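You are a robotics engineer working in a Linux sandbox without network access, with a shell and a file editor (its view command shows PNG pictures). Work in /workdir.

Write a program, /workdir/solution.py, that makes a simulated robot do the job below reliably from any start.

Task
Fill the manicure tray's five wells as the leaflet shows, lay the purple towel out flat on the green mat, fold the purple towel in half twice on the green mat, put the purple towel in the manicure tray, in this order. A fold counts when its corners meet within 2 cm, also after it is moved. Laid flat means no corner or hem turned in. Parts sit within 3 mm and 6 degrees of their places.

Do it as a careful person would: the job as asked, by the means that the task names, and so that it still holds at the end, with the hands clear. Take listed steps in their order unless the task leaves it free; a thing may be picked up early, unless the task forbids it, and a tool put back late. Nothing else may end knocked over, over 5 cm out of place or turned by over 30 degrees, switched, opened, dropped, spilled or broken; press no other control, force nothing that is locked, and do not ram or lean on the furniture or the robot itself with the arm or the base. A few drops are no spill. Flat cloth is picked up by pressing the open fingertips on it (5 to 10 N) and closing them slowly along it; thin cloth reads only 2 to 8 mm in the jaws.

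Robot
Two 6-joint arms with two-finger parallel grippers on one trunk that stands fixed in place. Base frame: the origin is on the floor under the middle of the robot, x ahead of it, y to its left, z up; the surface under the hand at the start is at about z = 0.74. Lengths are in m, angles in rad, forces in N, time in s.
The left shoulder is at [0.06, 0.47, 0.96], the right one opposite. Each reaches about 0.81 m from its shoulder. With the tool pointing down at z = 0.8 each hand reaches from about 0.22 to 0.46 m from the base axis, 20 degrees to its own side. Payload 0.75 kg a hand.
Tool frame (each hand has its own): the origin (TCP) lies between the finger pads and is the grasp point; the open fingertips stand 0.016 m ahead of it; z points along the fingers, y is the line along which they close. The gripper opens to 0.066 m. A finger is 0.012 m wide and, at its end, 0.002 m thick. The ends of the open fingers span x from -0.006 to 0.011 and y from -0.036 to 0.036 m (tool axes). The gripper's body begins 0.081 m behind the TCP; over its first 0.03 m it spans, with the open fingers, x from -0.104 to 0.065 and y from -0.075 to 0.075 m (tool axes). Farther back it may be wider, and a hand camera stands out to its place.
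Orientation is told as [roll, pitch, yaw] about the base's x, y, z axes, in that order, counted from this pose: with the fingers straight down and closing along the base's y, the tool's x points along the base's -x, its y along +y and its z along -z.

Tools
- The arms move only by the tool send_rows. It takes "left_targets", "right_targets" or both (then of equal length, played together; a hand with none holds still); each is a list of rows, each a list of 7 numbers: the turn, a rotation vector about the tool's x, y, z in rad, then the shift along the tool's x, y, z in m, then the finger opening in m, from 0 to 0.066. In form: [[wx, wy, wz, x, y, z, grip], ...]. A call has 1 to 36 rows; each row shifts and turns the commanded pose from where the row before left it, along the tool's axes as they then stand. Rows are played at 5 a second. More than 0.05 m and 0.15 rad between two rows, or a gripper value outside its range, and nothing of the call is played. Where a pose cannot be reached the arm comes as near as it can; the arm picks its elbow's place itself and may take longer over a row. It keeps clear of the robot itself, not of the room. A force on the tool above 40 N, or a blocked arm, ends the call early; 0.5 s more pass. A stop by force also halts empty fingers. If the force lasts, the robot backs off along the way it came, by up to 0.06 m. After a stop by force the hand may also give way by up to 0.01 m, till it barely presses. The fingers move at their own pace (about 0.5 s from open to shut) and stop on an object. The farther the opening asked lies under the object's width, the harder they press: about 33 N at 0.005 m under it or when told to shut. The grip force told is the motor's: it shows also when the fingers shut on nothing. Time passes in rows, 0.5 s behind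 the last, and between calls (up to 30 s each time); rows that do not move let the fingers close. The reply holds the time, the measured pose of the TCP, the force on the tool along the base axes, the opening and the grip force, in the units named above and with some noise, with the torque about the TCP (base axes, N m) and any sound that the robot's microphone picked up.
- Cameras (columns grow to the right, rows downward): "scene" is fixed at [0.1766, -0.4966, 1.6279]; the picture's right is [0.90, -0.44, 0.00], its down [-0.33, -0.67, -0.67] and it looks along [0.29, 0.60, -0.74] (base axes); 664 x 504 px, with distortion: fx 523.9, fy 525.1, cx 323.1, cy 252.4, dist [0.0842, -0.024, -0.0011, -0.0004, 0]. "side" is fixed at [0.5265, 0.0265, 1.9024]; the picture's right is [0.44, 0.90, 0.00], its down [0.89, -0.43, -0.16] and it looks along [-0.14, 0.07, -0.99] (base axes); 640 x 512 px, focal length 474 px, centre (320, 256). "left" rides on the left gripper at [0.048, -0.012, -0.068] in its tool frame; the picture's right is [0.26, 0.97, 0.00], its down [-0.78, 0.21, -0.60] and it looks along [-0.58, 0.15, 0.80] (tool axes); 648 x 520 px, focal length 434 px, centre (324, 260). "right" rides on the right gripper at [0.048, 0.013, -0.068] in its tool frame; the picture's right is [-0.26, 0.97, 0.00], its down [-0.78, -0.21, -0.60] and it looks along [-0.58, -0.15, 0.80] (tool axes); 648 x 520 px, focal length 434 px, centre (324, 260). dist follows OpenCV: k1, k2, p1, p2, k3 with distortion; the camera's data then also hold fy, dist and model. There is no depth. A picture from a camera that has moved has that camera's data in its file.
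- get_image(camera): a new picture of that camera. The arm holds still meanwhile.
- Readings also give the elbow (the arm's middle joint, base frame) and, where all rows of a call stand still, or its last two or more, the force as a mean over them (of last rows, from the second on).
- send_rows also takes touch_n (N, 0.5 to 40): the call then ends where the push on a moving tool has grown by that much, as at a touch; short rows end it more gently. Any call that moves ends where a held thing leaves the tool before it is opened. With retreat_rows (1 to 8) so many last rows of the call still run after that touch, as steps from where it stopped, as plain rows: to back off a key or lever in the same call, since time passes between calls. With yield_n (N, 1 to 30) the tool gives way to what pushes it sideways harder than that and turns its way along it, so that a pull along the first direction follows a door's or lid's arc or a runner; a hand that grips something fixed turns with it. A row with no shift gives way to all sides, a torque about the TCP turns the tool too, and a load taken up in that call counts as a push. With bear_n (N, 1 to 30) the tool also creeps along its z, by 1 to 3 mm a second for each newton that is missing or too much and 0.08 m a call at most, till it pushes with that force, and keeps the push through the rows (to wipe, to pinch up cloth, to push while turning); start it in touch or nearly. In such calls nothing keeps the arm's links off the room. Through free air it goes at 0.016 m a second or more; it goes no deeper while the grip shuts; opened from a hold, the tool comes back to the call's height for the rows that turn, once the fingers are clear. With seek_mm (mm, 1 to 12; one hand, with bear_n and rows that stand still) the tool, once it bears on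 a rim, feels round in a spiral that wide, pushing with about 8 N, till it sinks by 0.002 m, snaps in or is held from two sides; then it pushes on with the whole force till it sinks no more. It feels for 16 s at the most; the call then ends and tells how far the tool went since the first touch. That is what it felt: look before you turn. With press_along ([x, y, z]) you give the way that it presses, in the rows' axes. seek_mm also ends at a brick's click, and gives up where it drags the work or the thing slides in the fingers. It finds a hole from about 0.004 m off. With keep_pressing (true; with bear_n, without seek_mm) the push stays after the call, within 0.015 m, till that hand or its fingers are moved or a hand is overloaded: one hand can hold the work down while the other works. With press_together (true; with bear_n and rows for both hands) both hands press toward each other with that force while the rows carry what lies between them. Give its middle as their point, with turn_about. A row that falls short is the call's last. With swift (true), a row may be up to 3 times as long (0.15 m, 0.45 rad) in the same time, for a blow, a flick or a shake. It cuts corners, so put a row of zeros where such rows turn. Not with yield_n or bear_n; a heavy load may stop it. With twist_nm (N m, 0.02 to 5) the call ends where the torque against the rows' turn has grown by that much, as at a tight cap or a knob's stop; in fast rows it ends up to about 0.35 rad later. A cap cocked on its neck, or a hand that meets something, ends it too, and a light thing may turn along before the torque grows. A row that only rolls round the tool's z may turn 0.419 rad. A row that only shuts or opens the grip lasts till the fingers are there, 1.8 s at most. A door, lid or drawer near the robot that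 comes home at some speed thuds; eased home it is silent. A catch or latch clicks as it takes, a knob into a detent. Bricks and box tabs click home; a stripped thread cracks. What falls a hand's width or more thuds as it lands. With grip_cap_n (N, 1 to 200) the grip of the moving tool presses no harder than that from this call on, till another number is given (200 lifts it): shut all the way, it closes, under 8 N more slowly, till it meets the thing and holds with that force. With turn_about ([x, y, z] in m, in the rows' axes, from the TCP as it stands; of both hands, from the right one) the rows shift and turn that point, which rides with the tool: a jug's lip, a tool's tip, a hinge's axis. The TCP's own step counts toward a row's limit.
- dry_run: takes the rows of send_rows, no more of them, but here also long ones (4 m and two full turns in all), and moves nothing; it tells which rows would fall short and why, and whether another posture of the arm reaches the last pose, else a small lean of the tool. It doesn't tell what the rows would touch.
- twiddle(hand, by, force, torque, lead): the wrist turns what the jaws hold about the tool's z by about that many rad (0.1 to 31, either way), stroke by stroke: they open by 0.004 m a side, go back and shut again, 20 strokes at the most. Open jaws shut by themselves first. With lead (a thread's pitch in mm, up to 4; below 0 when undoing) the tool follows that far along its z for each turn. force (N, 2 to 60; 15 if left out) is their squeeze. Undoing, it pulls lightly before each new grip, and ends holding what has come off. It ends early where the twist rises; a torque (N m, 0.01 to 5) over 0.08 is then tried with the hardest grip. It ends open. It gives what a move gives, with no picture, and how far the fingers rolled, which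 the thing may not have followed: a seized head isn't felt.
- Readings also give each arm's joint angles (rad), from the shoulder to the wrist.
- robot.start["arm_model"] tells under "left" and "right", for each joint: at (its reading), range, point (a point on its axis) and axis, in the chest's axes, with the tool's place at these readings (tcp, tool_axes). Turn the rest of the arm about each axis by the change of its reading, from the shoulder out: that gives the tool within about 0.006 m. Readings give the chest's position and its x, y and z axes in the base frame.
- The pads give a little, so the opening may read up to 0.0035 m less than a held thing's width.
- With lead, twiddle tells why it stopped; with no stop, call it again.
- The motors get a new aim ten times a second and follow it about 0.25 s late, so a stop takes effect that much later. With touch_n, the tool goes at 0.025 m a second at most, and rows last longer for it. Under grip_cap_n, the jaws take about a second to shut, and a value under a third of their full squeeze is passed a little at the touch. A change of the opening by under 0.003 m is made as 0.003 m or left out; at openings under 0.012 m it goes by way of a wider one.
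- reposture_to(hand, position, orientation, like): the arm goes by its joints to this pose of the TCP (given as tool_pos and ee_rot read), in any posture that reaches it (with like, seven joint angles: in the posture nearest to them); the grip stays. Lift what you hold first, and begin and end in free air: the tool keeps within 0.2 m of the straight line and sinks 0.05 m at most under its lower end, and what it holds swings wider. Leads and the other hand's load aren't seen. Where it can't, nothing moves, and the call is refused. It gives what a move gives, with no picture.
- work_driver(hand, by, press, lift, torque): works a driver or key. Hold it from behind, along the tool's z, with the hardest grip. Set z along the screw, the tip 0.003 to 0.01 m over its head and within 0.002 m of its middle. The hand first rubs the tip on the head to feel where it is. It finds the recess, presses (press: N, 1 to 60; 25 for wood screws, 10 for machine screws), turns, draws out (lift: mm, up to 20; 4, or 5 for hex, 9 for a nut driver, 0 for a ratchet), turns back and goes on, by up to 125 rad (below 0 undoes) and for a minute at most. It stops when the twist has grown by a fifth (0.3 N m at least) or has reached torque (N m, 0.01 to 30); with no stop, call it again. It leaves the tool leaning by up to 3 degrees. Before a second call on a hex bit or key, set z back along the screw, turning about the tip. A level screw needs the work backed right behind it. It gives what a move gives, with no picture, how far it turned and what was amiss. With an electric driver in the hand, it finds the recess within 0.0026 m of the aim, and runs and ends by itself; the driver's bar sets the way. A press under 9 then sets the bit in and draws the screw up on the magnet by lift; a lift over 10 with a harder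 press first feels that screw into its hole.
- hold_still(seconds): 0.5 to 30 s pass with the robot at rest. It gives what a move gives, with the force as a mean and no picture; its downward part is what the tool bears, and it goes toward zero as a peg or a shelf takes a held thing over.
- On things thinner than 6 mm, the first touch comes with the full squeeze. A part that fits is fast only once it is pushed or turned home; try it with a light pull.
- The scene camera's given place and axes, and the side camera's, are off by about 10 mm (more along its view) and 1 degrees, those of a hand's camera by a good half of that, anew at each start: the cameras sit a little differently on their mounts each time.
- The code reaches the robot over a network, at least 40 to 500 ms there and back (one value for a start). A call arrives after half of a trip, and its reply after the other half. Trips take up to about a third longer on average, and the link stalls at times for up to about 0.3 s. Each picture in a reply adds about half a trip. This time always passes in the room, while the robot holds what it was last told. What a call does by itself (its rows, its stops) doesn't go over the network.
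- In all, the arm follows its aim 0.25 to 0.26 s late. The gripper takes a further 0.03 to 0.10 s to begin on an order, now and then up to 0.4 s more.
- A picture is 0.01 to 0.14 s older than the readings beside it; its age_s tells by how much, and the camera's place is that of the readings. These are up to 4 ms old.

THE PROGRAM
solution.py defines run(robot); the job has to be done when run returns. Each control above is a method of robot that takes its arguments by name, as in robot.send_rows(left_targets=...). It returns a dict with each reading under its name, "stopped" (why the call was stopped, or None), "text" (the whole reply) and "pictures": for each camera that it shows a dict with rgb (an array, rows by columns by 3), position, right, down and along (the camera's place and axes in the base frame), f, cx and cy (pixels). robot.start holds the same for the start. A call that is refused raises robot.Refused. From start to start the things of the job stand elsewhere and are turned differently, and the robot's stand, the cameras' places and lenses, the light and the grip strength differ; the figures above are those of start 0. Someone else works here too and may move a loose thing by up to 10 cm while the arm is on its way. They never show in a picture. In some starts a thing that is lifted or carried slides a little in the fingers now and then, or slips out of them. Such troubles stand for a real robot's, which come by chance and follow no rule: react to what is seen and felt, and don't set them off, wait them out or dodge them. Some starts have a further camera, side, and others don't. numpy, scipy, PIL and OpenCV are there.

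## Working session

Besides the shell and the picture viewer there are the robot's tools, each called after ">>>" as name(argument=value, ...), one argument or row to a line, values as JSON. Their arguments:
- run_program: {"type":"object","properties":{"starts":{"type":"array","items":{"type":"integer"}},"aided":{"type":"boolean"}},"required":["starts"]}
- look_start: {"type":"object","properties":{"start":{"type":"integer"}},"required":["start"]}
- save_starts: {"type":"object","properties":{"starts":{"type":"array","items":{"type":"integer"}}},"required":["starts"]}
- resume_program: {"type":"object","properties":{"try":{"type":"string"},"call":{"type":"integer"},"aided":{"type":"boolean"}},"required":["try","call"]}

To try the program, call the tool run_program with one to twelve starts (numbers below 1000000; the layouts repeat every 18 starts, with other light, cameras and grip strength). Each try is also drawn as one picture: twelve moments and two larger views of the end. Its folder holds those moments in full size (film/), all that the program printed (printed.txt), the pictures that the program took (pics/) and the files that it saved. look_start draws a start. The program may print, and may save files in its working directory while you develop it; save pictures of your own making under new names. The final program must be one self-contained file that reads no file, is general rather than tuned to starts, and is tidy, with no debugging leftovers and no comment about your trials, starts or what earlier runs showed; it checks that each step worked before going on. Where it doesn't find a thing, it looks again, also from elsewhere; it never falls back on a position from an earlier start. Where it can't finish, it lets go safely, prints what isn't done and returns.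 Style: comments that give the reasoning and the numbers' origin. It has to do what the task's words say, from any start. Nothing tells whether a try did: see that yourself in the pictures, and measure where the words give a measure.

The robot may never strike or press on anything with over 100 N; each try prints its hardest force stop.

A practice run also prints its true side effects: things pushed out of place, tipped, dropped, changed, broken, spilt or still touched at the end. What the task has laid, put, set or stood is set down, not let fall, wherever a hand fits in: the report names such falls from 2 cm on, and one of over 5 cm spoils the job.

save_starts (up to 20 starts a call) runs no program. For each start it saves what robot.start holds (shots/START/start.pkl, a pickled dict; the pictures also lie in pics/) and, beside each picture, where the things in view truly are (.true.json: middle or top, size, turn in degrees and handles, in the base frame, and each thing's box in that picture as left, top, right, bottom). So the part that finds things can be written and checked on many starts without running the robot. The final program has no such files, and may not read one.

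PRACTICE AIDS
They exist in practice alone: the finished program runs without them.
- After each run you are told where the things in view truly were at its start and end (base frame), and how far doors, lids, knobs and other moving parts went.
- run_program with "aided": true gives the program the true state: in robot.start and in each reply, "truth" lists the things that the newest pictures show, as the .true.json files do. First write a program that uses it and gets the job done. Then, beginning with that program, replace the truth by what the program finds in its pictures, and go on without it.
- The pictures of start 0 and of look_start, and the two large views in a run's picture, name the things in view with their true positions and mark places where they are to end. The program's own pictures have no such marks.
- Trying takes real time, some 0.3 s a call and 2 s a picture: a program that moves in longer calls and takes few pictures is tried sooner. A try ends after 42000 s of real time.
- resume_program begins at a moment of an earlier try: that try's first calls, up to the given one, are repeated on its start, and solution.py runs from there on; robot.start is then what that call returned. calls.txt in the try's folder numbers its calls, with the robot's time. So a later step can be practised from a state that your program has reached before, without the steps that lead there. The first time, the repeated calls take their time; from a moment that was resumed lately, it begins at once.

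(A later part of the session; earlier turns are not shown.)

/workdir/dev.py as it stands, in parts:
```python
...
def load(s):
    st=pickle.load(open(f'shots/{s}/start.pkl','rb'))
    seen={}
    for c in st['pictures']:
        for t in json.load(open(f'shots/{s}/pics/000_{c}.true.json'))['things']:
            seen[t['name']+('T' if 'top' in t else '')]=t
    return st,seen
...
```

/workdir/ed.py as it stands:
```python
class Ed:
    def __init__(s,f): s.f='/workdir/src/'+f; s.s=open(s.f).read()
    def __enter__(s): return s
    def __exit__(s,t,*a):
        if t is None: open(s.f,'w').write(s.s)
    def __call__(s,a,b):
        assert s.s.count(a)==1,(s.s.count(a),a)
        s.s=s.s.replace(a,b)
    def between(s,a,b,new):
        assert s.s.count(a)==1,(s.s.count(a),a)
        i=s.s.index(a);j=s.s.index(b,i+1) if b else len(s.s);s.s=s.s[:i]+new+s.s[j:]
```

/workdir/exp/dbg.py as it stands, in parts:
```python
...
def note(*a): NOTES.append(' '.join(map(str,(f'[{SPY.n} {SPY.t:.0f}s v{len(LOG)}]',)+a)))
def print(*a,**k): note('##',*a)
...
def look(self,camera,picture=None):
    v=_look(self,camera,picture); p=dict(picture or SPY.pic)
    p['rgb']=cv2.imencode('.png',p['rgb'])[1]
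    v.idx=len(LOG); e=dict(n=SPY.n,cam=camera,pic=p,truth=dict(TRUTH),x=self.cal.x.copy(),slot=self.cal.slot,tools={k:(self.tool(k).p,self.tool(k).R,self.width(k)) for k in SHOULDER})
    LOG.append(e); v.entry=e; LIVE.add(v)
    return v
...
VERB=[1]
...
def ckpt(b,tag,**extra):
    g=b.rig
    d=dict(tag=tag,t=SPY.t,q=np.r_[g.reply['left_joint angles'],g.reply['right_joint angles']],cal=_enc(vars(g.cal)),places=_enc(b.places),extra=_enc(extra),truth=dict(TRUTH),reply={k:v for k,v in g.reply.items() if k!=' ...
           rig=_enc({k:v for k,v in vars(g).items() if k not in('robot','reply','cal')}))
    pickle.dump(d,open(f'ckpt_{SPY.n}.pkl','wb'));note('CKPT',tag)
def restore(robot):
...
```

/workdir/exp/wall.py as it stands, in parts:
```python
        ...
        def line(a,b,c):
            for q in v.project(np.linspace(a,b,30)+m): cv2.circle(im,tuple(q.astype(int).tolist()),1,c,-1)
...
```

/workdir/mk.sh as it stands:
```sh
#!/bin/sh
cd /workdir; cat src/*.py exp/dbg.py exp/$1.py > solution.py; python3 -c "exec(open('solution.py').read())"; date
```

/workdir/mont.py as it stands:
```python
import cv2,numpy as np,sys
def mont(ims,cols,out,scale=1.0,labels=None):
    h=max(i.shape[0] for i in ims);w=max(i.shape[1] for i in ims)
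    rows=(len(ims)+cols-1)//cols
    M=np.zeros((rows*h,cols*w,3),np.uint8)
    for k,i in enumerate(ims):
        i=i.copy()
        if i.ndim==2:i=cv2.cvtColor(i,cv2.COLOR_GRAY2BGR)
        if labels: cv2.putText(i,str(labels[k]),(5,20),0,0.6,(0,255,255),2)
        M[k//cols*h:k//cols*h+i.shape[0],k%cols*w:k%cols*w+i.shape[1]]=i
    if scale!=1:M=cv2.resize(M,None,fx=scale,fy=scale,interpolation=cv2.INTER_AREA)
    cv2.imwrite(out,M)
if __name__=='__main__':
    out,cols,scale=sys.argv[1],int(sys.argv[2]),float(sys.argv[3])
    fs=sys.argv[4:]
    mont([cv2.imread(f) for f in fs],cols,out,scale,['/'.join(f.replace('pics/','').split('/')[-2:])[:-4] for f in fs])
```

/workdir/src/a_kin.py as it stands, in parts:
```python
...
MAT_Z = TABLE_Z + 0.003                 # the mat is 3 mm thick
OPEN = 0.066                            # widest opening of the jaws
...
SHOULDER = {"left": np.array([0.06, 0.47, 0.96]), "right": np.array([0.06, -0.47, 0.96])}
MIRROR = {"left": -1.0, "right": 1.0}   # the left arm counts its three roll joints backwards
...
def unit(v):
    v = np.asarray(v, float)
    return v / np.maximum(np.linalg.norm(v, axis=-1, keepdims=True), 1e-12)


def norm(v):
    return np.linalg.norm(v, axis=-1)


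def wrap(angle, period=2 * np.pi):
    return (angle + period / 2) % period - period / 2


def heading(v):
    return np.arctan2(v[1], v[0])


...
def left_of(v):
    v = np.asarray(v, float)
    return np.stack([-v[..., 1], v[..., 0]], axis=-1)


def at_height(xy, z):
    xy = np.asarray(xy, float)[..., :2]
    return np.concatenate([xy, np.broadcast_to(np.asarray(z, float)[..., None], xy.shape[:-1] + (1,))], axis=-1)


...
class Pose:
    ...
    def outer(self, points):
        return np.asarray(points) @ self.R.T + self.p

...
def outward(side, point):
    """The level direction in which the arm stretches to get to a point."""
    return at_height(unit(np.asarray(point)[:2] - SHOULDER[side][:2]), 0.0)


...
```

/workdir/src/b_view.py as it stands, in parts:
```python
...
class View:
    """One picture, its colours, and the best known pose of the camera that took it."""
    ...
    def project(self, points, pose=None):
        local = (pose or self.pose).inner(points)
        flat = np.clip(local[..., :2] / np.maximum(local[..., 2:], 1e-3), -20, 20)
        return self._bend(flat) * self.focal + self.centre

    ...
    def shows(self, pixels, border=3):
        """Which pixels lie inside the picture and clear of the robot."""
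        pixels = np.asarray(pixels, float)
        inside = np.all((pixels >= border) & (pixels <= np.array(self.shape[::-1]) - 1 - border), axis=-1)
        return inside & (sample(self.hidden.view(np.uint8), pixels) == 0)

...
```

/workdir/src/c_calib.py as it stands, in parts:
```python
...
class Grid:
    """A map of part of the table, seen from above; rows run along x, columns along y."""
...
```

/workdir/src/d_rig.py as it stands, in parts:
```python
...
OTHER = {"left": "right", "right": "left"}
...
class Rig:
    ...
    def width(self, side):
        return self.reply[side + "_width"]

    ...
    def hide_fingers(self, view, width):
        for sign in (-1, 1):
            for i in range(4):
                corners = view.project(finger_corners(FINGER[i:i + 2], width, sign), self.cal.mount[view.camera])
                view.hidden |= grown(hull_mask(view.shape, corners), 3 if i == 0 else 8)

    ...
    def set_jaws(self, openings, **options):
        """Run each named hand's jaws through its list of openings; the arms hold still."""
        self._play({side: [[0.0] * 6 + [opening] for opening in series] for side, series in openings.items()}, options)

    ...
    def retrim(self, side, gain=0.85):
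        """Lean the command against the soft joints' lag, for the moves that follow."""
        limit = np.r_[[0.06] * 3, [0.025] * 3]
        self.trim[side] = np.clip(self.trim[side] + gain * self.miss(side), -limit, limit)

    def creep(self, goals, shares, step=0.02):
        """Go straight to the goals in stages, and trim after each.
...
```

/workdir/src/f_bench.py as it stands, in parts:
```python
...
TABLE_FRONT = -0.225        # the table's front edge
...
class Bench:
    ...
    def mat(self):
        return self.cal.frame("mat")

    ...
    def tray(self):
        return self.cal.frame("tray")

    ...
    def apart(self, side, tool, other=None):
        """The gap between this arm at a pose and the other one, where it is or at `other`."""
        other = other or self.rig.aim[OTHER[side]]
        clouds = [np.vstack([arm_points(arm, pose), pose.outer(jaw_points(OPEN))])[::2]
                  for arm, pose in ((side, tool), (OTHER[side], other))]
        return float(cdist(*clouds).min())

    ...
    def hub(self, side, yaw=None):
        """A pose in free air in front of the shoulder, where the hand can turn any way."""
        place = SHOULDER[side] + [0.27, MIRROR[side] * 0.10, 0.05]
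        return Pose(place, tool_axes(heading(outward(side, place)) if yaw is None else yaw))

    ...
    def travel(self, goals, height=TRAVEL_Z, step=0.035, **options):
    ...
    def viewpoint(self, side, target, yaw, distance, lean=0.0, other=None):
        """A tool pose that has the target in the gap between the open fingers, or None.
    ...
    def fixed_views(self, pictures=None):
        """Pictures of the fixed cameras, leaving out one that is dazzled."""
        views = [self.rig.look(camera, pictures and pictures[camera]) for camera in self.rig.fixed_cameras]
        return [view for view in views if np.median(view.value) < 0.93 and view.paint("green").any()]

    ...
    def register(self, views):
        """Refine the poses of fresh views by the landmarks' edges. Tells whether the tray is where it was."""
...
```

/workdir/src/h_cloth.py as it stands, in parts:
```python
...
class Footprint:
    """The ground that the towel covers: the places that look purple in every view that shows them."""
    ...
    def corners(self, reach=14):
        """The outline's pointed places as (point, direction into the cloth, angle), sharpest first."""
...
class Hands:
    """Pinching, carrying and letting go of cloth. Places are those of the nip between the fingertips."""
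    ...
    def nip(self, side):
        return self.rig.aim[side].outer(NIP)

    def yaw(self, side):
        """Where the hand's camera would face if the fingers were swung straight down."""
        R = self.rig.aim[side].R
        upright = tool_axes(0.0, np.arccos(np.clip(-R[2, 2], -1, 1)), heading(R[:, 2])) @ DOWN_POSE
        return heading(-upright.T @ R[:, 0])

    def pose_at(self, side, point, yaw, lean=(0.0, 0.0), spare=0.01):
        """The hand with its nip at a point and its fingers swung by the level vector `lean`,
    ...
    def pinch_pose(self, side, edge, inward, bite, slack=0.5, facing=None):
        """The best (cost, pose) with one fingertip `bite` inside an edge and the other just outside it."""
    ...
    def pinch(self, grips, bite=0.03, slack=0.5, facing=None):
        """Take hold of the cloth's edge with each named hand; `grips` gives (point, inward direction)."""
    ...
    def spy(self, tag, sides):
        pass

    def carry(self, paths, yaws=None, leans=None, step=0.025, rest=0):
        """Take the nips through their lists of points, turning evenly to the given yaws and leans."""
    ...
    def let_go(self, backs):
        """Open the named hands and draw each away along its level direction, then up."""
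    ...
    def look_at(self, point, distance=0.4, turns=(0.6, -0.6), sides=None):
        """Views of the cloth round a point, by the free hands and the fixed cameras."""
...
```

```bash
cd /workdir && python3 - <<'E'
from ed import Ed
with Ed('h_cloth.py') as r:
    r("        self.holding = set()\n","        self.holding = {}   # side -> the hand's yaw less the heading of the finger that came down on the cloth\n")
    r("def pinch_pose(self, side, edge, inward, bite, slack=0.5, facing=None):","def pinch_pose(self, side, edge, inward, bite, slack=0.5, ending=None):")
    r("bearing = heading(outward(side, point)) if facing is None else facing","bearing = heading(outward(side, point)) - (0 if ending is None else wrap(ending - heading(inward)) / 2)")
    r("def pinch(self, grips, bite=0.03, slack=0.5, facing=None):","def pinch(self, grips, bite=0.03, slack=0.5, endings=None):")
    r("facing and facing * MIRROR[side])[1]","endings and endings[side])[1]")
    r("        self.holding |= set(tools)\n","        self.holding.update({side: wrap(self.yaw(side) - heading(sweeps[side])) for side in tools})\n")
    r("def carry(self, paths, yaws=None,","def carry(self, paths, faces=None,")
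    r.between("            last = wrap(yaws[side]","            lean = np","""            last = first
            if faces:
                last += wrap(faces[side] + self.holding[side] - heading(outward(side, line[-1])) - first)
            last = np.clip(last, -2.8, 2.8)
""")
    r("        self.holding -= set(backs)\n","        for side in backs:\n            self.holding.pop(side, None)\n")
E
cat > exp/e7.py <<'E'
def Y(a): return {k:a*MIRROR[k] for k in SHOULDER}
def drape(h,span,L,y0,x1,f0,f1):
    b=h.bench;fr=b.mat.p[0]+TABLE_FRONT;x0=max(fr-.03,.23)
    def P(*pts): return {k:[[x,y0-MIRROR[k]*s/2,MAT_Z+z] for x,s,z in pts] for k in SHOULDER}
    h.carry(P((.42,span-.03,.15),(.42,span-.02,L+.06),(.42,span,L+.08)),Y(f0),rest=2)
    b.fixed_views();h.spy('stretched',SHOULDER)
    h.carry(P((x0,span,L+.05)),Y(f0),rest=2)
    r1=x1-fr
    arc=[(x0,span,L-.05)]+[(fr+(L-.05+s*(r1-L+.05))*np.sin(s*np.pi/2),span,(L-.05+s*(r1-L+.05))*np.cos(s*np.pi/2)) for s in (.2,.4,.6,.75,.9)]
    h.carry(P(*arc),Y(f1),step=.018)
    h.carry(P((x1,span,.006)),Y(f1),step=.01)
    h.spy('laid',SHOULDER)
def flat_view(h,x):
    return Footprint(h.look_at(np.array([x,h.bench.mat.p[1]-.03,MAT_Z]),.45))
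@spied
def run(robot):
    b,tag,ex=restore(robot);h=Hands(b);VERB.clear()
    mx,my=b.mat.p[:2]
    h.let_go({k:np.array([0,-MIRROR[k]]) for k in SHOULDER})
    f=flat_view(h,mx-.05)
    near=lambda p:min(f.corners(),key=lambda c:norm(c[0]-p))[:2]
    h.pinch({'left':near([.57,.27]),'right':near([.34,-.04])},endings=Y(-.8))
    drape(h,.345,.27,my-.015,mx+.105,0,-.8)
    h.let_go({k:unit([1,-MIRROR[k]]) for k in SHOULDER})
    f=flat_view(h,mx)
    ckpt(b,'lay1')
    h.pinch({k:near([mx-.18,my-.21*MIRROR[k]]) for k in SHOULDER},endings=Y(-.8))
    drape(h,.355,.27,my-.015,mx+.105,0,-.8)
    h.let_go({k:unit([1,-MIRROR[k]]) for k in SHOULDER})
    f=flat_view(h,mx)
    ckpt(b,'lay2')
E
./mk.sh e7
```

```text
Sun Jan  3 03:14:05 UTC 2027
```

>>> resume_program(
  try="012_start5",
  call=318,
  aided=true,
)

```text
start 5: the program ran to its end; ended at 599 s after 70 calls; force stops 1, the hardest at 40 N; side effects: man towel is still touched; picture: runs/013_start5/film.png
truly, at the start (base frame, m): manicure tray middle [0.559, 0.52, 0.751], turned -3.0 degrees; red polish bottle middle [0.359, 0.629, 0.775], turned 39.0 degrees; remover bottle middle [0.343, 0.471, 0.789], turned -26.0 degrees; cuticle cream jar middle [0.32, 0.401, 0.76], turned 110.0 degrees; pink polish bottle middle [0.371, -0.231, 0.775], turned -52.0 degrees; nail buffer block middle [0.407, -0.166, 0.785], turned -103.0 degrees; purple towel middle [0.572, -0.206, 0.761], its own corners [[0.533, -0.09, 0.76], [0.516, -0.24, 0.743], [0.626, -0.323, 0.743], [0.591, -0.155, 0.783]], 26% lying open; green mat top [0.511, 0.12, 0.743], turned 90.0 degrees; manicure tray top [0.528, 0.521, 0.746], turned 87.0 degrees
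truly, at the end (base frame, m): manicure tray middle [0.557, 0.519, 0.751], turned -2.0 degrees; red polish bottle middle [0.658, 0.458, 0.783], turned -94.0 degrees; remover bottle middle [0.665, 0.614, 0.797], turned -93.0 degrees; cuticle cream jar middle [0.661, 0.512, 0.768], turned -13.0 degrees; pink polish bottle middle [0.656, 0.411, 0.783], turned -93.0 degrees; nail buffer block middle [0.663, 0.565, 0.793], turned -90.0 degrees; purple towel middle [0.339, 0.148, 0.944], its own corners [[0.292, 0.288, 0.786], [0.3, -0.037, 0.81], [0.324, -0.023, 1.056], [0.326, 0.254, 0.976]], 14% lying open; green mat top [0.511, 0.12, 0.743], turned 90.0 degrees; manicure tray top [0.526, 0.521, 0.746], turned 88.0 degrees
n_path>.Setback: the move was stopped: stopped in row 4 (right hand): the force on the tool passed its limit at 40 N (the readings are from after the stop); the commanded pose is now the measured one

[70 599s v38] end real 528 cpu 9 MB 240
```

```bash
cd /workdir && cat runs/013_start5/notes.txt; C=1 python3 show.py 4 0.62 013_5 4:6 8:10 12:14 22:26 28:30 32:38
```

```text
[0 0s v0] restored W 515.2 515.5 0.0
[3 516s v2]    open l w22.5 f1 miss[ 4.1 -0.   0.9] F[-14.5, 6.4, 6.0] r w22.1 f0 miss[1.8 1.6 1.8] F[-13.8, -7.0, 4.0] 562,256,8 341,-39,9 582,-159,3 369,82,6 open 0.56 top 25
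[13 528s v8] footprint 0.0660 581,255:40 573,-197:80 372,78:99 342,-40:105 | 575,263,22 339,-38,9 572,-178,3 371,80,6 open 0.57 top 34
[19 537s v10]    down l w37.5 f0 miss[ -4.3   2.4 -15.2] F[-9.4, 4.2, 19.5] r w36.9 f0 miss[-1.1 -1.7 -9.4] F[-6.3, -8.5, 15.8] 585,258,18 342,-35,11 572,-178,3 371,80,6 open 0.57 top 34
[22 540s v12]    shut l w4.8 f20 miss[ -9.3  -2.8 -15.3] F[-12.6, 7.1, 18.9] r w3.8 f25 miss[ 3.1 -6.1 -9.2] F[-8.3, -9.3, 15.1] 590,229,19 370,-26,13 570,-179,3 371,80,6 open 0.56 top 35
[25 542s v14]    up l w4.0 f33 miss[ 3.5 -5.3 23.3] F[11.4, -5.8, -6.6] r w3.7 f25 miss[ 6.2  2.7 18.9] F[7.1, 10.0, -6.3] 577,232,28 368,-35,32 570,-178,3 371,80,6 open 0.57 top 37
[30 548s v18]    stretched l w3.5 f33 miss[ 0.4  2.  15.6] F[0.4, -1.8, -5.5] r w3.6 f24 miss[ 5.6 -2.5 13.3] F[-5.0, -4.2, -7.4] 422,281,348 416,-64,349 379,-88,78 395,294,67 open 0.13 top 356
[35 559s v20]    laid l w3.3 f33 miss[ 1.3  4.2 -2. ] F[-17.9, 5.8, 8.6] r w3.6 f23 miss[ 3.8 -5.3  0.8] F[11.9, 9.0, 4.4] 612,275,22 611,-61,18 342,-85,11 361,313,6 open 0.94 top 29
[38 562s v22]    open l w22.3 f0 miss[ 0.5  3.3 -2.1] F[-2.2, 0.7, 1.4] r w21.5 f0 miss[ 1.1 -1.9  0.4] F[4.4, 3.1, 4.0] 610,281,15 606,-62,21 342,-85,11 361,313,6 open 0.94 top 27
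[41 567s v22] !! send_rows None {'right hand out of reach, approached as far as the arm can': 'row 4 (row 4: the arm is stretched; short by 0.009 m and 0.035 rad)'}
[52 578s v28] footprint 0.1005 363,-5:16 351,5:52 356,-82:86 341,-47:97 639,303:100 355,-47:103 631,-73:112 | 642,308,6 634,-80,15 342,-85,11 360,313,6 open 0.98 top 16
[52 578s v28] CKPT lay1
[58 587s v30]    down l w37.0 f0 miss[-0.1  1.  -8. ] F[-6.2, 6.4, 21.3] r w37.8 f0 miss[-1.1 -2.3 -8.7] F[-4.9, -6.5, 17.6] 642,308,6 634,-80,15 344,-83,4 359,311,6 open 0.98 top 16
[61 590s v32]    shut l w3.8 f33 miss[ 0.4  2.7 -8.3] F[-8.7, 8.9, 20.4] r w3.0 f33 miss[-1.  -3.1 -8.8] F[-7.3, -10.1, 16.9] 643,308,6 634,-80,15 373,-55,4 351,284,6 open 0.94 top 20
[64 592s v34]    up l w3.8 f32 miss[ 7.4 -3.4 15.6] F[0.2, -0.5, -6.5] r w2.7 f34 miss[ 6.1  5.2 21.5] F[0.7, 2.0, -6.6] 639,304,6 632,-82,14 365,-74,11 348,288,6 open 0.95 top 38
[69 597s v38]    stretched l w3.8 f33 miss[21.1 46.4  9.4] F[-6.9, -15.3, -8.4] r w2.4 f32 miss[ 30.9 -42.   23.6] F[3.0, 21.3, -4.8] 372,260,47 404,-34,72 378,-27,324 356,271,250 open 0.11 top 353
[70 599s v38] !! send_rows stopped in row 4 (right hand): the force on the tool passed its limit at 40 N (the readings are from after the stop); the commanded pose is now the measured one {'stops so far': '1, the hardest at 40 N', 'stopped in row 4 (right hand)': 'the force on the tool passed its limit at 40 N (the readings are from after the stop); the commanded pose is now the measured one'}
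[70 599s v38]  run
    try: f(SPY)
         ~^^^^^
  File "solution.py", line 2051, in run
    drape(h,.355,.27,my-.015,mx+.105,0,-.8)
    ~~~~~^^^^^^^^^^^^^^^^^^^^^^^^^^^^^^^^^^
  File "solution.py", line 2030, in drape
    h.carry(P((x0,span,L+.05)),Y(f0),rest=2)
    ~~~~~~~^^^^^^^^^^^^^^^^^^^^^^^^^^^^^^^^^
  File "solution.py", line 1875, in carry
    self.rig.follow(poses, step, rest=rest)
    ~~~~~~~~~~~~~~~^^^^^^^^^^^^^^^^^^^^^^^^
  File "solution.py", line 1963, in g
    r=f(self,*a,**k)
  File "solution.py", line 777, in follow
    self._play(rows, options)
    ~~~~~~~~~~^^^^^^^^^^^^^^^
  File "solution.py", line 795, in _play
    raise Setback(f"the move was stopped: {self.reply['stopped']}")
<run_path>.Setback: the move was stopped: stopped in row 4 (right hand): the force on the tool passed its limit at 40 N (the readings are from after the stop); the commanded pose is now the measured one

[70 599s v38] end real 528 cpu 9 MB 240
```

View /workdir/v/m.png

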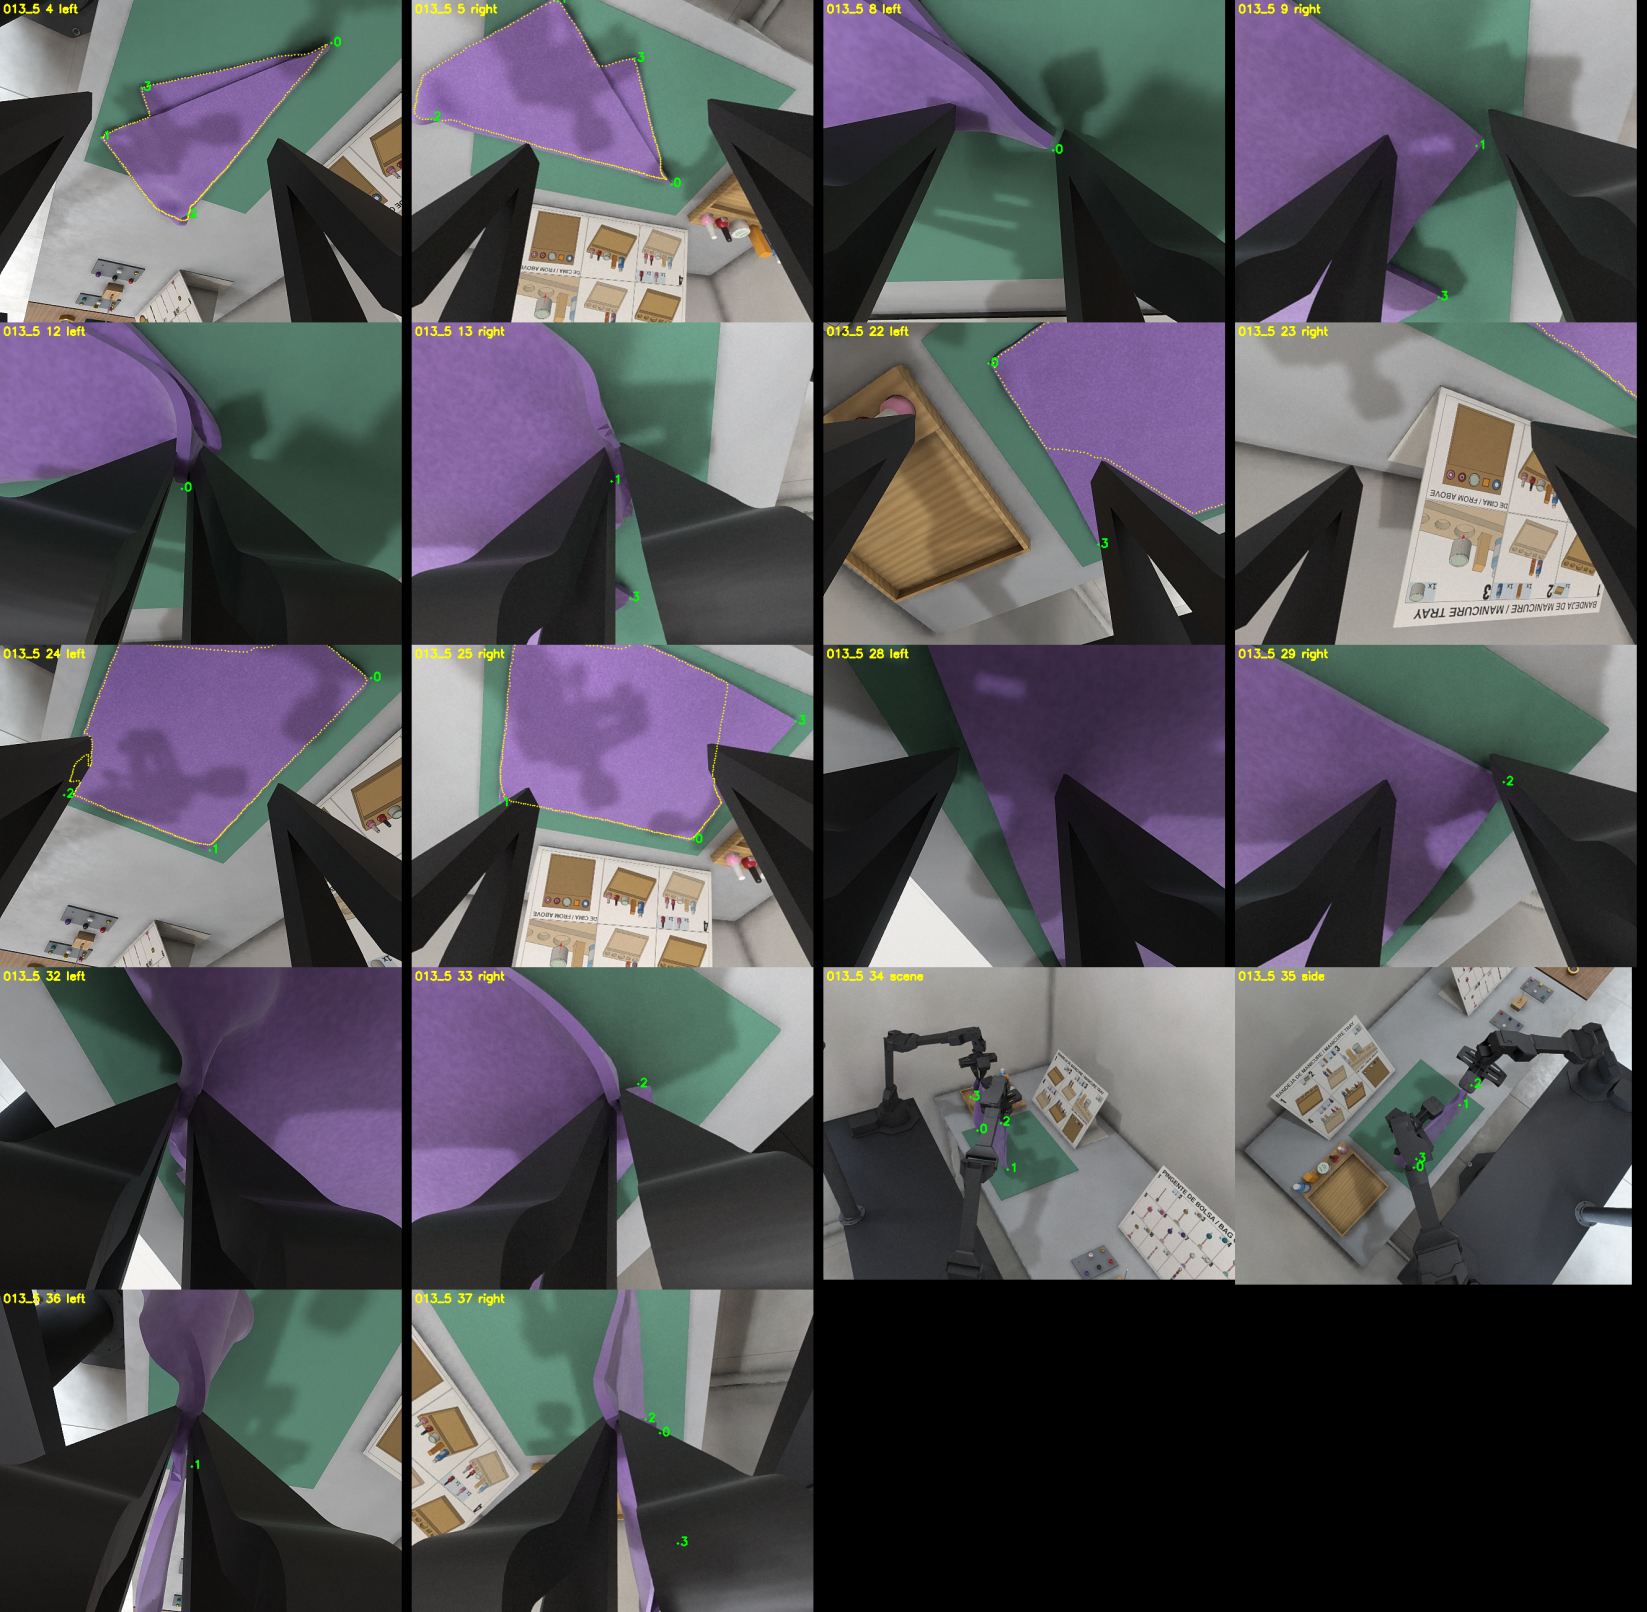

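```bash
cd /workdir && C=1 python3 show.py 4 0.62 013_5 26 27 2 3; grep -n "def painted_share" -A22 src/e_parts.py; grep -n "class Grid" -A22 src/c_calib.py; grep -n "WORK_AREA\|^FINGER" src/c_calib.py; sed -n '/^FINGER/,/^$/p' src/c_calib.py; cat dev.py
```

```text
171:def painted_share(views, masks, points, fewest=2):
172-    """For each point, the share of the views showing it (`fewest` at least) in which it has the paint."""
173-    votes = seen = 0
174-    for view, mask in zip(views, masks):
175-        pixels = view.project(points)
176-        shown = view.shows(pixels)
177-        votes, seen = votes + shown * sample(mask.view(np.uint8), pixels), seen + shown
178-    return votes / np.maximum(seen, fewest)
179-
180-
181-def best_views(views, point, count):
182-    """The nearest views that show a point."""
183-    showing = [view for view in views if view.shows(view.project([point]), 15)[0]]
184-    return sorted(showing, key=lambda view: view.pixel_size(point))[:count]
185-
186-
187-def upright(pose):
188-    return pose.R[2, 2] > 0.97
189-
190-
191-def fit_part(views, part, guesses, modes):
192-    """The best fit from several guesses, and its credit: how well (0 to 1) edges and paint bear it out."""
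193-    pose, support = max((fit_outline(views, part, guess, modes) for guess in guesses), key=lambda fit: fit[1])
222:class Grid:
223-    """A map of part of the table, seen from above; rows run along x, columns along y."""
224-
225-    def __init__(self, low, high, cell):
226-        self.low, self.cell = np.asarray(low, float)[:2], cell
227-        self.xy = np.stack(np.meshgrid(np.arange(low[0], high[0], cell), np.arange(low[1], high[1], cell),
228-                                       indexing="ij"), axis=-1)
229-        self.shape = self.xy.shape[:2]
230-
231-    def cells(self, xy):
232-        """(column, row) of points, as `sample` and OpenCV take them."""
233-        return ((np.asarray(xy)[..., :2] - self.low) / self.cell)[..., ::-1]
234-
235-    def points(self, cells):
236-        return np.asarray(cells)[..., ::-1] * self.cell + self.low
237-
238-
239-WORK_AREA = ((0.12, -0.75), (0.92, 0.9))   # all of the table that either arm can reach
240-
241-
242-def search_landmark(views, landmark):
243-    """Rough (x, y, yaw) of the mat or the tray anywhere in the work area, or None."""
244-    size, grid = LANDMARKS[landmark], Grid(*WORK_AREA, 0.005)
13:FINGER = np.array([[16, -1.8, 8.2, 0.1, 1.7], [-24, -14.1, 16.8, 3.2, 18.1], [-33, -18, 27, 4, 23],
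15:FINGER_MIDDLE = 0.003   # the fingertips' middle lies this far along the tool's x
239:WORK_AREA = ((0.12, -0.75), (0.92, 0.9))   # all of the table that either arm can reach
244:    size, grid = LANDMARKS[landmark], Grid(*WORK_AREA, 0.005)
FINGER = np.array([[16, -1.8, 8.2, 0.1, 1.7], [-24, -14.1, 16.8, 3.2, 18.1], [-33, -18, 27, 4, 23],
                   [-45, -24, 31, 5, 25], [-55, -24, 29, 5, 26], [-81, -22, 22, 5, 26]]) / 1000
FINGER_MIDDLE = 0.003   # the fingertips' middle lies this far along the tool's x

import json,pickle,cv2,numpy as np
from mont import mont
def load(s):
    st=pickle.load(open(f'shots/{s}/start.pkl','rb'))
    seen={}
    for c in st['pictures']:
        for t in json.load(open(f'shots/{s}/pics/000_{c}.true.json'))['things']:
            seen[t['name']+('T' if 'top' in t else '')]=t
    return st,seen
def loadpic(path):
    p=json.load(open(path[:-4]+'.json')); p={k:(np.array(v) if isinstance(v,list) else v) for k,v in p.items()}
    p['rgb']=cv2.imread(path)[:,:,::-1].copy(); return p
def proj(p,P):
    R=np.array([p['right'],p['down'],p['along']]); X=(np.array(P)-p['position'])@R.T
    x=X[:,:2]/X[:,2:]
    if 'dist' in p:
        k1,k2,p1,p2,k3=p['dist']; r2=(x**2).sum(1,keepdims=True)
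        x=x*(1+k1*r2+k2*r2**2)
    return x*[p['f'],p.get('fy',p['f'])]+[p['cx'],p['cy']],X[:,2]
def rect(c,size,yaw,z,n=40):
    a=np.radians(yaw);R=np.array([[np.cos(a),-np.sin(a)],[np.sin(a),np.cos(a)]])
    C=np.array([[1,1],[1,-1],[-1,-1],[-1,1],[1,1]])*np.array(size[:2])/2@R.T+c[:2]
    P=np.vstack([np.linspace(C[i],C[i+1],n) for i in range(4)])
    return np.c_[P,np.full(len(P),z)]
import glob,os
def lib():
    return ''.join(open(f).read() for f in sorted(glob.glob('/workdir/src/*.py')))
def views_of(run,G):
    L=pickle.load(open(f'/workdir/runs/{run}/log.pkl','rb'))
    class A:
        log=L
        def __len__(s):return len(L)
        def __getitem__(s,i):
            e=L[i];p=dict(e['pic']);p['rgb']=cv2.imdecode(p['rgb'],1)
            v=G['View'](e['cam'],p,e['gains']);v.pose=G['Pose'](*e['pose']);v.hidden=np.unpackbits(e['hidden'])[:v.shape[0]*v.shape[1]].reshape(v.shape)>0
            v.joints=e["joints"];x=e["x"][e["slot"]["tray"]];v.tray=G["Pose"]([x[0],x[1],.74],G["turn_z"](x[2]));v.e=e;v.bgr=p['rgb'][:,:,::-1].copy();v.idx=i;return v
    return A()
def dots(im,P,c=(0,0,255),r=1):
    for q in np.reshape(P,(-1,2)): cv2.circle(im,tuple(np.clip(np.round(q),-1e4,1e4).astype(int).tolist()),r,c,-1)
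    return im
```

View /workdir/v/m.png

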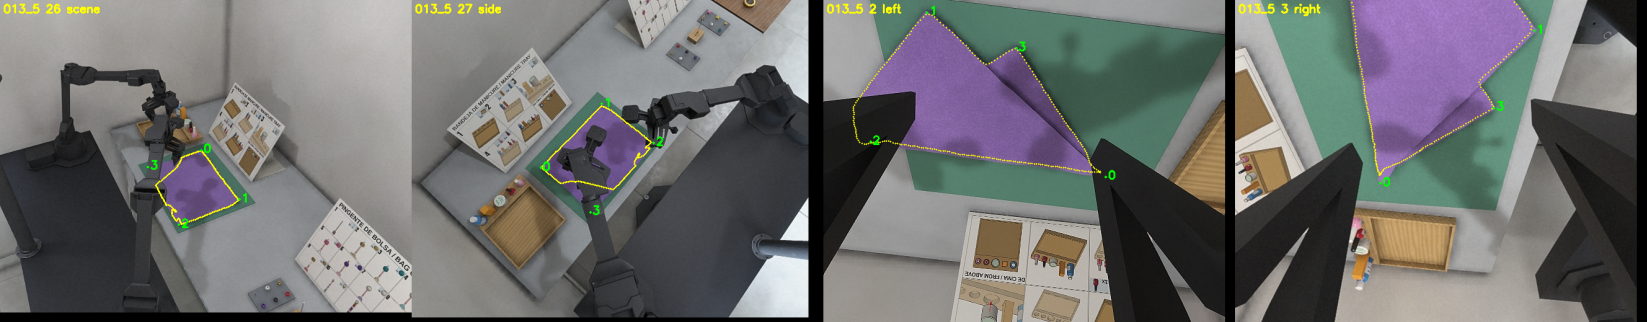

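```bash
cd /workdir && python3 - <<'E'
from ed import Ed
with Ed('h_cloth.py') as r:
    r("""for i in sorted(peaks, key=angles.__getitem__)]
""","""for i in sorted(peaks, key=angles.__getitem__)]

    def quad(self):
        \"\"\"Where the hems of a four-sided outline meet, anticlockwise from the near right corner.\"\"\"
        box = cv2.boxPoints(cv2.minAreaRect(self.outline.astype(np.float32))).astype(float)
        box = box[np.argsort([heading(corner - box.mean(axis=0)) for corner in box])]
        for _ in range(2):
            box = np.array([self._hems_meet(box[i], box[i - 1], box[(i + 1) % 4]) for i in range(4)])
        return box

    def _hems_meet(self, corner, *neighbours):
        normals, offsets = [], []
        for neighbour in neighbours:
            way = unit(neighbour - corner)
            along, aside = (self.outline - corner) @ way, (self.outline - corner) @ left_of(way)
            # The tip itself is left out, since it may be rounded or stand up.
            near = (along > 0.02) & (along < 0.09) & (np.abs(aside) < np.minimum(0.8 * along, 0.04))
            slope, start = np.polyfit(along[near], aside[near], 1) if near.sum() > 10 else (0.0, 0.0)
            normals.append(left_of(way) - np.clip(slope, -0.4, 0.4) * way)
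            offsets.append(start)
        return corner + np.linalg.solve(normals, offsets)
""")
    r("        self.bench, self.rig = bench, bench.rig\n","""        self.bench, self.rig = bench, bench.rig
        self.blanks = {side: View(side, self.rig.robot.start["pictures"][side]) for side in SHOULDER}
        for view in self.blanks.values():   # these only tell what a camera would see past the open fingers
            self.rig.hide_fingers(view, OPEN)
""")
    r("rig.set_jaws({side: [0.022] for side in backs})","rig.set_jaws({side: [rig.width(side) + 0.018] for side in backs})")
    r.between("    def look_at(self",None,'''    def look_over(self, spots, distance=0.42, sides=tuple(SHOULDER), times=2):
        """Registered views by the free hands, from places so chosen that each spot shows `times` times."""
        bench, spots = self.bench, at_height(np.reshape(spots, (-1, 2)), MAT_Z)
        posts = {side: self._posts(side, spots, distance) for side in sides if side not in self.holding}
        wanted, views = np.full(len(spots), float(times)), []
        for _ in range(times + 1):
            goals, left_over = {}, wanted
            for side in posts:
                other = goals.get(OTHER[side], None if OTHER[side] in posts else self.rig.aim[OTHER[side]])
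                ranked = sorted(posts[side], key=lambda post: -post[1] @ np.maximum(left_over, 0.1) ** 1.5)
                clear = (post for post in ranked if other is None or bench.apart(side, post[0], other) > 0.07)
                goals[side], worth = next(clear, (bench.hub(side), 0.0))
                left_over = left_over - (worth > 0)
                posts[side] = [post for post in posts[side] if norm(post[0].p - goals[side].p) > 0.07]
            bench.travel(goals, rest=1)
            for side in goals:
                views.append(self.rig.look(side))
                wanted -= views[-1].shows(views[-1].project(spots))
            if np.all(wanted <= 0):
                break
        bench.register(views)
        return views

    def _posts(self, side, spots, distance):
        """Poses to look from, each with its worth for every spot: steep, near and clear of the fingers."""
        blank, middle, posts = self.blanks[side], spots.mean(axis=0), []
        for yaw in heading(outward(side, middle)) + np.arange(-2.5, 2.6, 0.5):
            for lean, more in ((-0.2, 0.0), (0.15, 0.08), (0.45, 0.0), (0.6, 0.1)):
                tool = self.bench.viewpoint(side, middle, yaw, distance + more, lean)
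                if tool is not None and tool.p[1] * MIRROR[side] < -0.02:   # each hand keeps to its own side
                    camera = tool @ self.rig.cal.mount[side]
                    pixels, rays = blank.project(spots, camera), camera.p - spots
                    clear = np.all([blank.shows(pixels + [margin, 10], 20) for margin in (-15, 15)], axis=0)
                    posts.append((tool, clear * unit(rays)[:, 2] * np.sqrt(distance / norm(rays))))
        return posts
''')
E
cat > exp/e8.py <<'E'
def Y(a): return {k:a*MIRROR[k] for k in SHOULDER}
def around(q,m=.02):
    q=np.array(q)[:,:2];q=q+m*1.4*unit(q-q.mean(0))
    return np.vstack([np.linspace(q[i-1],q[i],5)[1:] for i in range(4)]+[q.mean(0)])
def see(h,q,d=.42,**k):
    f=Footprint(h.look_over(around(q),d,**k));q=f.quad();note('quad',*(q*1000));return q
def settle(h,goals,faces):
    rig=h.rig
    for k in goals: rig.retrim(k)
    rig.creep({k:h.pose_at(k,p,faces[k]+h.holding[k]) for k,p in goals.items()},[.55,1.],.01)
    h.spy('laid',goals)
def fold1(h,q):
    nr,fr,fl,nl=q;u=unit(fr+fl-nr-nl);v=left_of(u);B=.03
    far={'left':fl,'right':fr};near={'left':nl,'right':nr}
    h.pinch({k:(far[k],unit(-u+MIRROR[k]*v)) for k in far},B,endings=Y(-2.36))
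    inw={k:unit(u+MIRROR[k]*v) for k in far}
    end={k:at_height(near[k]+B*inw[k],MAT_Z+.012) for k in far};faces={k:heading(-inw[k]) for k in far}
    for k in far: h.rig.trim[k][:]=0
    h.carry({k:[at_height(h.nip(k)+s*(end[k]-h.nip(k)),MAT_Z+z) for s,z in ((.2,.09),(.45,.125),(.7,.095),(.88,.05))] for k in far},faces,step=.015)
    settle(h,end,faces)
    h.let_go({k:-inw[k] for k in far})
    return see(h,[nr,(nr+fr)/2,(nl+fl)/2,nl],.33)
def fold2(h,q):
    nr,fr,fl,nl=q;v=unit(nl+fl-nr-fr);B=.03;k='left';e=(nl+fl)/2
    h.bench.travel({'right':h.bench.hub('right')})
    h.pinch({k:(e,-v)},B,slack=.15)
    h.rig.trim[k][:]=0
    h.carry({k:[at_height(e-.02*v,MAT_Z+.1),at_height(e+.01*v,MAT_Z+.19)]},step=.012,rest=1);h.spy('high',[k])
    c=e-.2*v
    f=Footprint(h.look_over(Grid(c-[.1,.06],c+[.11,.05],.05).xy,.25))
    al=f.outline@v;ends=f.outline[al<al.min()+.06];u=-left_of(v);mid=(ends@u).max()/2+(ends@u).min()/2
    r=mid*u+np.median((ends@v)[abs(ends@u-mid)<.05])*v;note('right end',r*1000)
    end=at_height(r+B*v,MAT_Z+.02)
    h.carry({k:[at_height(end[:2]+d*v,MAT_Z+z) for d,z in ((.14,.16),(.08,.115),(.03,.06))]},step=.015)
    settle(h,{k:end},{k:heading(-v)})
    h.rig.look('right')
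    h.let_go({k:-v})
    return see(h,[r-.075*u,r+.075*u,r+.075*u+.2*v,r-.075*u+.2*v],.25)
def stow(h,q):
    b=h.bench;nr,fr,fl,nl=q;v=unit(nl+fl-nr-fr);B=.045;k='left';e=(nr+fr)/2
    b.travel({'right':b.hub('right')})
    h.pinch({k:(e,v)},B,slack=.3)
    h.rig.trim[k][:]=0
    c=b.tray.outer([-.031,0,0])[:2];w=b.tray.R[:2,1];w=w*np.sign(w@[1,1])
    h.carry({k:[at_height(e+.1*v,MAT_Z+.12),at_height(e+.17*v,MAT_Z+.2),at_height(e+.17*v,MAT_Z+.32)]},step=.015,rest=1);h.spy('high',[k]);b.fixed_views()
    h.carry({k:[at_height(c+.09*w,MAT_Z+.32)]},{k:heading(w)},rest=2)
    end=at_height(c-(.1-B)*w,MAT_Z+.02)
    h.carry({k:[at_height(c+d*w,MAT_Z+z) for d,z in ((.09,.18),(.06,.15),(.01,.11),(-.035,.06))]},{k:heading(w)},step=.012)
    settle(h,{k:end},{k:heading(w)})
    h.let_go({k:-w})
    u=left_of(w)
    return see(h,[c+.1*i*w+.075*j*u for i,j in((1,1),(1,-1),(-1,-1),(-1,1))],.25,sides=['left'])
@spied
def run(robot):
    b,tag,ex=restore(robot);h=Hands(b);VERB.clear()
    q=see(h,b.mat.outer([[-.16,-.21,0],[.15,-.21,0],[.15,.2,0],[-.16,.2,0]]))
    q=fold1(h,q);ckpt(b,'fold1',q=q)
    q=fold2(h,q);ckpt(b,'fold2',q=q)
    q=stow(h,q)
E
./mk.sh e8; grep -n "^370\|^369\|^371" runs/013_start5/calls.txt | cut -c1-120; python3 -c "
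import pickle;d=pickle.load(open('runs/013_start5/ckpt_52.pkl','rb'));print(d['t'])"; ls runs/013_start5/pics | head -5
```

```text
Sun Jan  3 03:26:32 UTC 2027
369:369 578.2 s get_image
370:370 578.4 s get_image
371:371 583.5 s send_rows
577.8
362_right.json
362_right.png
364_left.json
364_left.png
365_right.json
```

```bash
cd /workdir && python3 - <<'E'
from ed import Ed
with Ed('h_cloth.py') as r:
    r("View(side, self.rig.robot.start[\"pictures\"][side])","self.rig.look(side)")
    r("            self.rig.hide_fingers(view, OPEN)\n","            view.hidden[:] = False\n            self.rig.hide_fingers(view, OPEN)\n")
E
./mk.sh e8
```

```text
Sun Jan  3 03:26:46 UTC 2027
```

>>> resume_program(
  try="013_start5",
  call=370,
  aided=true,
)

```text
start 5: the program ran to its end; ended at 763 s after 103 calls; force stops 0; side effects: none; picture: runs/014_start5/film.png
truly, at the start (base frame, m): manicure tray middle [0.559, 0.52, 0.751], turned -3.0 degrees; red polish bottle middle [0.359, 0.629, 0.775], turned 39.0 degrees; remover bottle middle [0.343, 0.471, 0.789], turned -26.0 degrees; cuticle cream jar middle [0.32, 0.401, 0.76], turned 110.0 degrees; pink polish bottle middle [0.371, -0.231, 0.775], turned -52.0 degrees; nail buffer block middle [0.407, -0.166, 0.785], turned -103.0 degrees; purple towel middle [0.572, -0.206, 0.761], its own corners [[0.533, -0.09, 0.76], [0.516, -0.24, 0.743], [0.626, -0.323, 0.743], [0.591, -0.155, 0.783]], 26% lying open; green mat top [0.511, 0.12, 0.743], turned 90.0 degrees; manicure tray top [0.528, 0.521, 0.746], turned 87.0 degrees
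truly, at the end (base frame, m): manicure tray middle [0.557, 0.519, 0.751], turned -2.0 degrees; red polish bottle middle [0.658, 0.458, 0.783], turned -94.0 degrees; remover bottle middle [0.665, 0.614, 0.797], turned -93.0 degrees; cuticle cream jar middle [0.661, 0.512, 0.768], turned -13.0 degrees; pink polish bottle middle [0.656, 0.411, 0.783], turned -93.0 degrees; nail buffer block middle [0.663, 0.565, 0.793], turned -90.0 degrees; purple towel middle [0.53, 0.534, 0.762], its own corners [[0.453, 0.447, 0.755], [0.459, 0.437, 0.757], [0.455, 0.552, 0.749], [0.451, 0.455, 0.762]], 24% lying open; green mat top [0.511, 0.12, 0.743], turned 90.0 degrees; manicure tray top [0.526, 0.521, 0.746], turned 88.0 degrees; purple round bead middle [0.456, -0.54, 0.753], turned -90.0 degrees; white round bead middle [0.506, -0.49, 0.753], turned -90.0 degrees; black round bead middle [0.506, -0.54, 0.753], turned -90.0 degrees; gold flat bead middle [0.556, -0.49, 0.75], turned -90.0 degrees; red round bead middle [0.556, -0.54, 0.753], turned -90.0 degrees; charm pin middle [0.526, -0.64, 0.813], turned -90.0 degrees
[103 763s v47] end real 759 cpu 14 MB 227
```

```bash
cd /workdir && cat runs/014_start5/notes.txt; C=1 python3 show.py 4 0.62 014_5 2:4 6:22
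```

```text
[0 0s v0] restored lay1 577.8 578.4 0.0
[12 600s v8] footprint 0.1154 481,306:0 452,302:11 639,305:97 342,-81:100 360,309:100 632,-77:101 | 642,308,6 634,-80,15 342,-85,11 360,313,6 open 0.98 top 16
[12 600s v8] quad [340. -84.] [633.9 -81.6] [644.1 308.5] [360.4 312.1]
[18 610s v10]    down l w38.1 f0 miss[ -4.7   1.6 -14.9] F[0.7, 1.0, 14.4] r w36.9 f0 miss[ -6.   -4.6 -18.1] F[0.7, 0.4, 10.4] 651,305,6 641,-74,12 347,-85,11 360,312,6 open 0.99 top 13
[21 613s v12]    shut l w2.6 f24 miss[-11.8  -3.8 -14.9] F[18.0, -4.7, 13.5] r w2.9 f33 miss[-13.5   1.4 -18.3] F[15.3, 8.5, 8.0] 639,291,8 630,-61,12 353,-82,11 368,313,6 open 0.97 top 17
[24 615s v14]    up l w2.5 f24 miss[ 5.1 -3.1 20.7] F[13.3, -3.8, -7.0] r w2.8 f33 miss[ 2.3  3.2 22.4] F[11.5, 6.6, -6.8] 621,291,22 614,-63,23 353,-82,11 368,313,6 open 0.96 top 29
[29 622s v16]    laid l w2.5 f24 miss[-4.9  1.9 -8.5] F[3.5, -0.9, 4.0] r w2.6 f33 miss[-1.   0.9 -2. ] F[9.2, 11.7, -4.4] 388,288,25 363,-61,20 343,-80,11 366,311,6 open 0.52 top 31
[32 625s v18]    open l w20.5 f0 miss[-4.9  1.7 -8.4] F[2.1, -1.2, 0.6] r w20.6 f0 miss[-0.9  1.2 -1.7] F[4.0, 4.8, -5.8] 380,291,33 363,-66,28 343,-81,11 368,312,6 open 0.52 top 33
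[40 642s v22] footprint 0.0599 511,307:92 487,-89:93 370,311:96 344,-79:100 | 369,299,17 359,-72,23 343,-81,10 368,312,6 open 0.52 top 23
[40 642s v22] quad [340.7 -80. ] [488.5 -89.5] [511.8 308.6] [368.1 311.4]
[40 642s v22] CKPT fold1
[46 655s v23]    down l w37.3 f0 miss[ -3.1   1.5 -10.8] F[-4.1, 1.8, 22.9] 376,301,17 359,-72,23 343,-81,10 373,313,6 open 0.52 top 23
[48 658s v24]    shut l w8.7 f10 miss[ -5.5  -7.2 -10.9] F[-10.8, 8.0, 22.4] 383,304,25 359,-69,23 343,-79,10 382,317,8 open 0.51 top 25
[50 660s v25]    up l w3.6 f33 miss[ 6.6 -5.3 14.2] F[2.1, -0.1, -6.5] 368,292,30 359,-69,23 343,-79,10 368,309,14 open 0.5 top 40
[52 664s v26]    high l w3.6 f33 miss[ 6.4 -1.1 18. ] F[-0.4, -0.8, -6.8] 369,319,180 364,36,23 349,26,10 383,364,157 open 0.41 top 187
[58 678s v29] footprint 0.0613 492,612:13 495,26:88 348,28:95 | 369,319,180 364,36,23 349,26,10 383,364,157 open 0.41 top 187
[58 678s v29] right end [418.9  26. ]
[62 686s v30]    laid l w3.6 f33 miss[-3.7 -1.7 -0.9] F[-9.7, 12.7, 3.8] 362,42,32 363,29,23 348,18,10 362,46,36 open 0.27 top 52
[65 688s v32]    open l w21.6 f0 miss[-4.3 -1.3 -0.7] F[6.9, -8.2, 0.5] 361,41,24 364,30,23 349,20,10 361,47,30 open 0.27 top 46
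[74 705s v36] footprint 0.0307 350,227:93 491,20:93 348,22:99 497,211:106 | 358,41,18 363,30,23 348,20,10 357,47,27 open 0.27 top 43
[74 705s v36] quad [346.   21.8] [491.1  20. ] [502.2 215.2] [349.1 228.3]
[74 705s v36] CKPT fold2
[80 719s v37]    down l w54.2 f2 miss[ -3.5   2.  -18.7] F[-10.2, 12.2, 23.3] 363,37,18 368,26,23 353,16,10 364,41,27 open 0.27 top 42
[82 723s v38]    shut l w8.0 f30 miss[ -4.6  15.5 -20.2] F[9.0, -12.2, 18.0] 372,30,30 388,16,21 358,8,13 374,36,35 open 0.27 top 51
[84 724s v39]    up l w7.9 f30 miss[ 4.8 -0.9 18.7] F[7.9, -9.2, -6.2] 356,55,40 376,34,22 340,30,13 358,62,42 open 0.27 top 53
[86 730s v40]    high l w7.8 f30 miss[1.1 0.3 8.4] F[-12.9, 10.0, -7.7] 367,169,329 415,149,306 388,164,142 362,187,331 open 0.11 top 338
[93 744s v43]    laid l w7.8 f29 miss[ 0.2 -0.8 -1.3] F[2.3, -0.3, 4.2] 464,450,34 480,436,19 474,559,17 465,456,37 open 0.22 top 51
[95 746s v44]    open l w25.8 f0 miss[-0.1 -0.9 -0.6] F[-2.9, -0.1, -0.2] 461,452,17 469,442,16 459,556,9 460,459,23 open 0.24 top 50
[103 763s v47] footprint 0.0284 615,617:84 464,619:92 603,444:102 460,434:109 554,627:135 | 453,447,15 459,437,17 455,552,9 451,455,22 open 0.24 top 49
[103 763s v47] quad [454.9 425.3] [603.2 442.7] [610.1 617.3] [466.9 620.8]
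[103 763s v47] end real 759 cpu 14 MB 227
```

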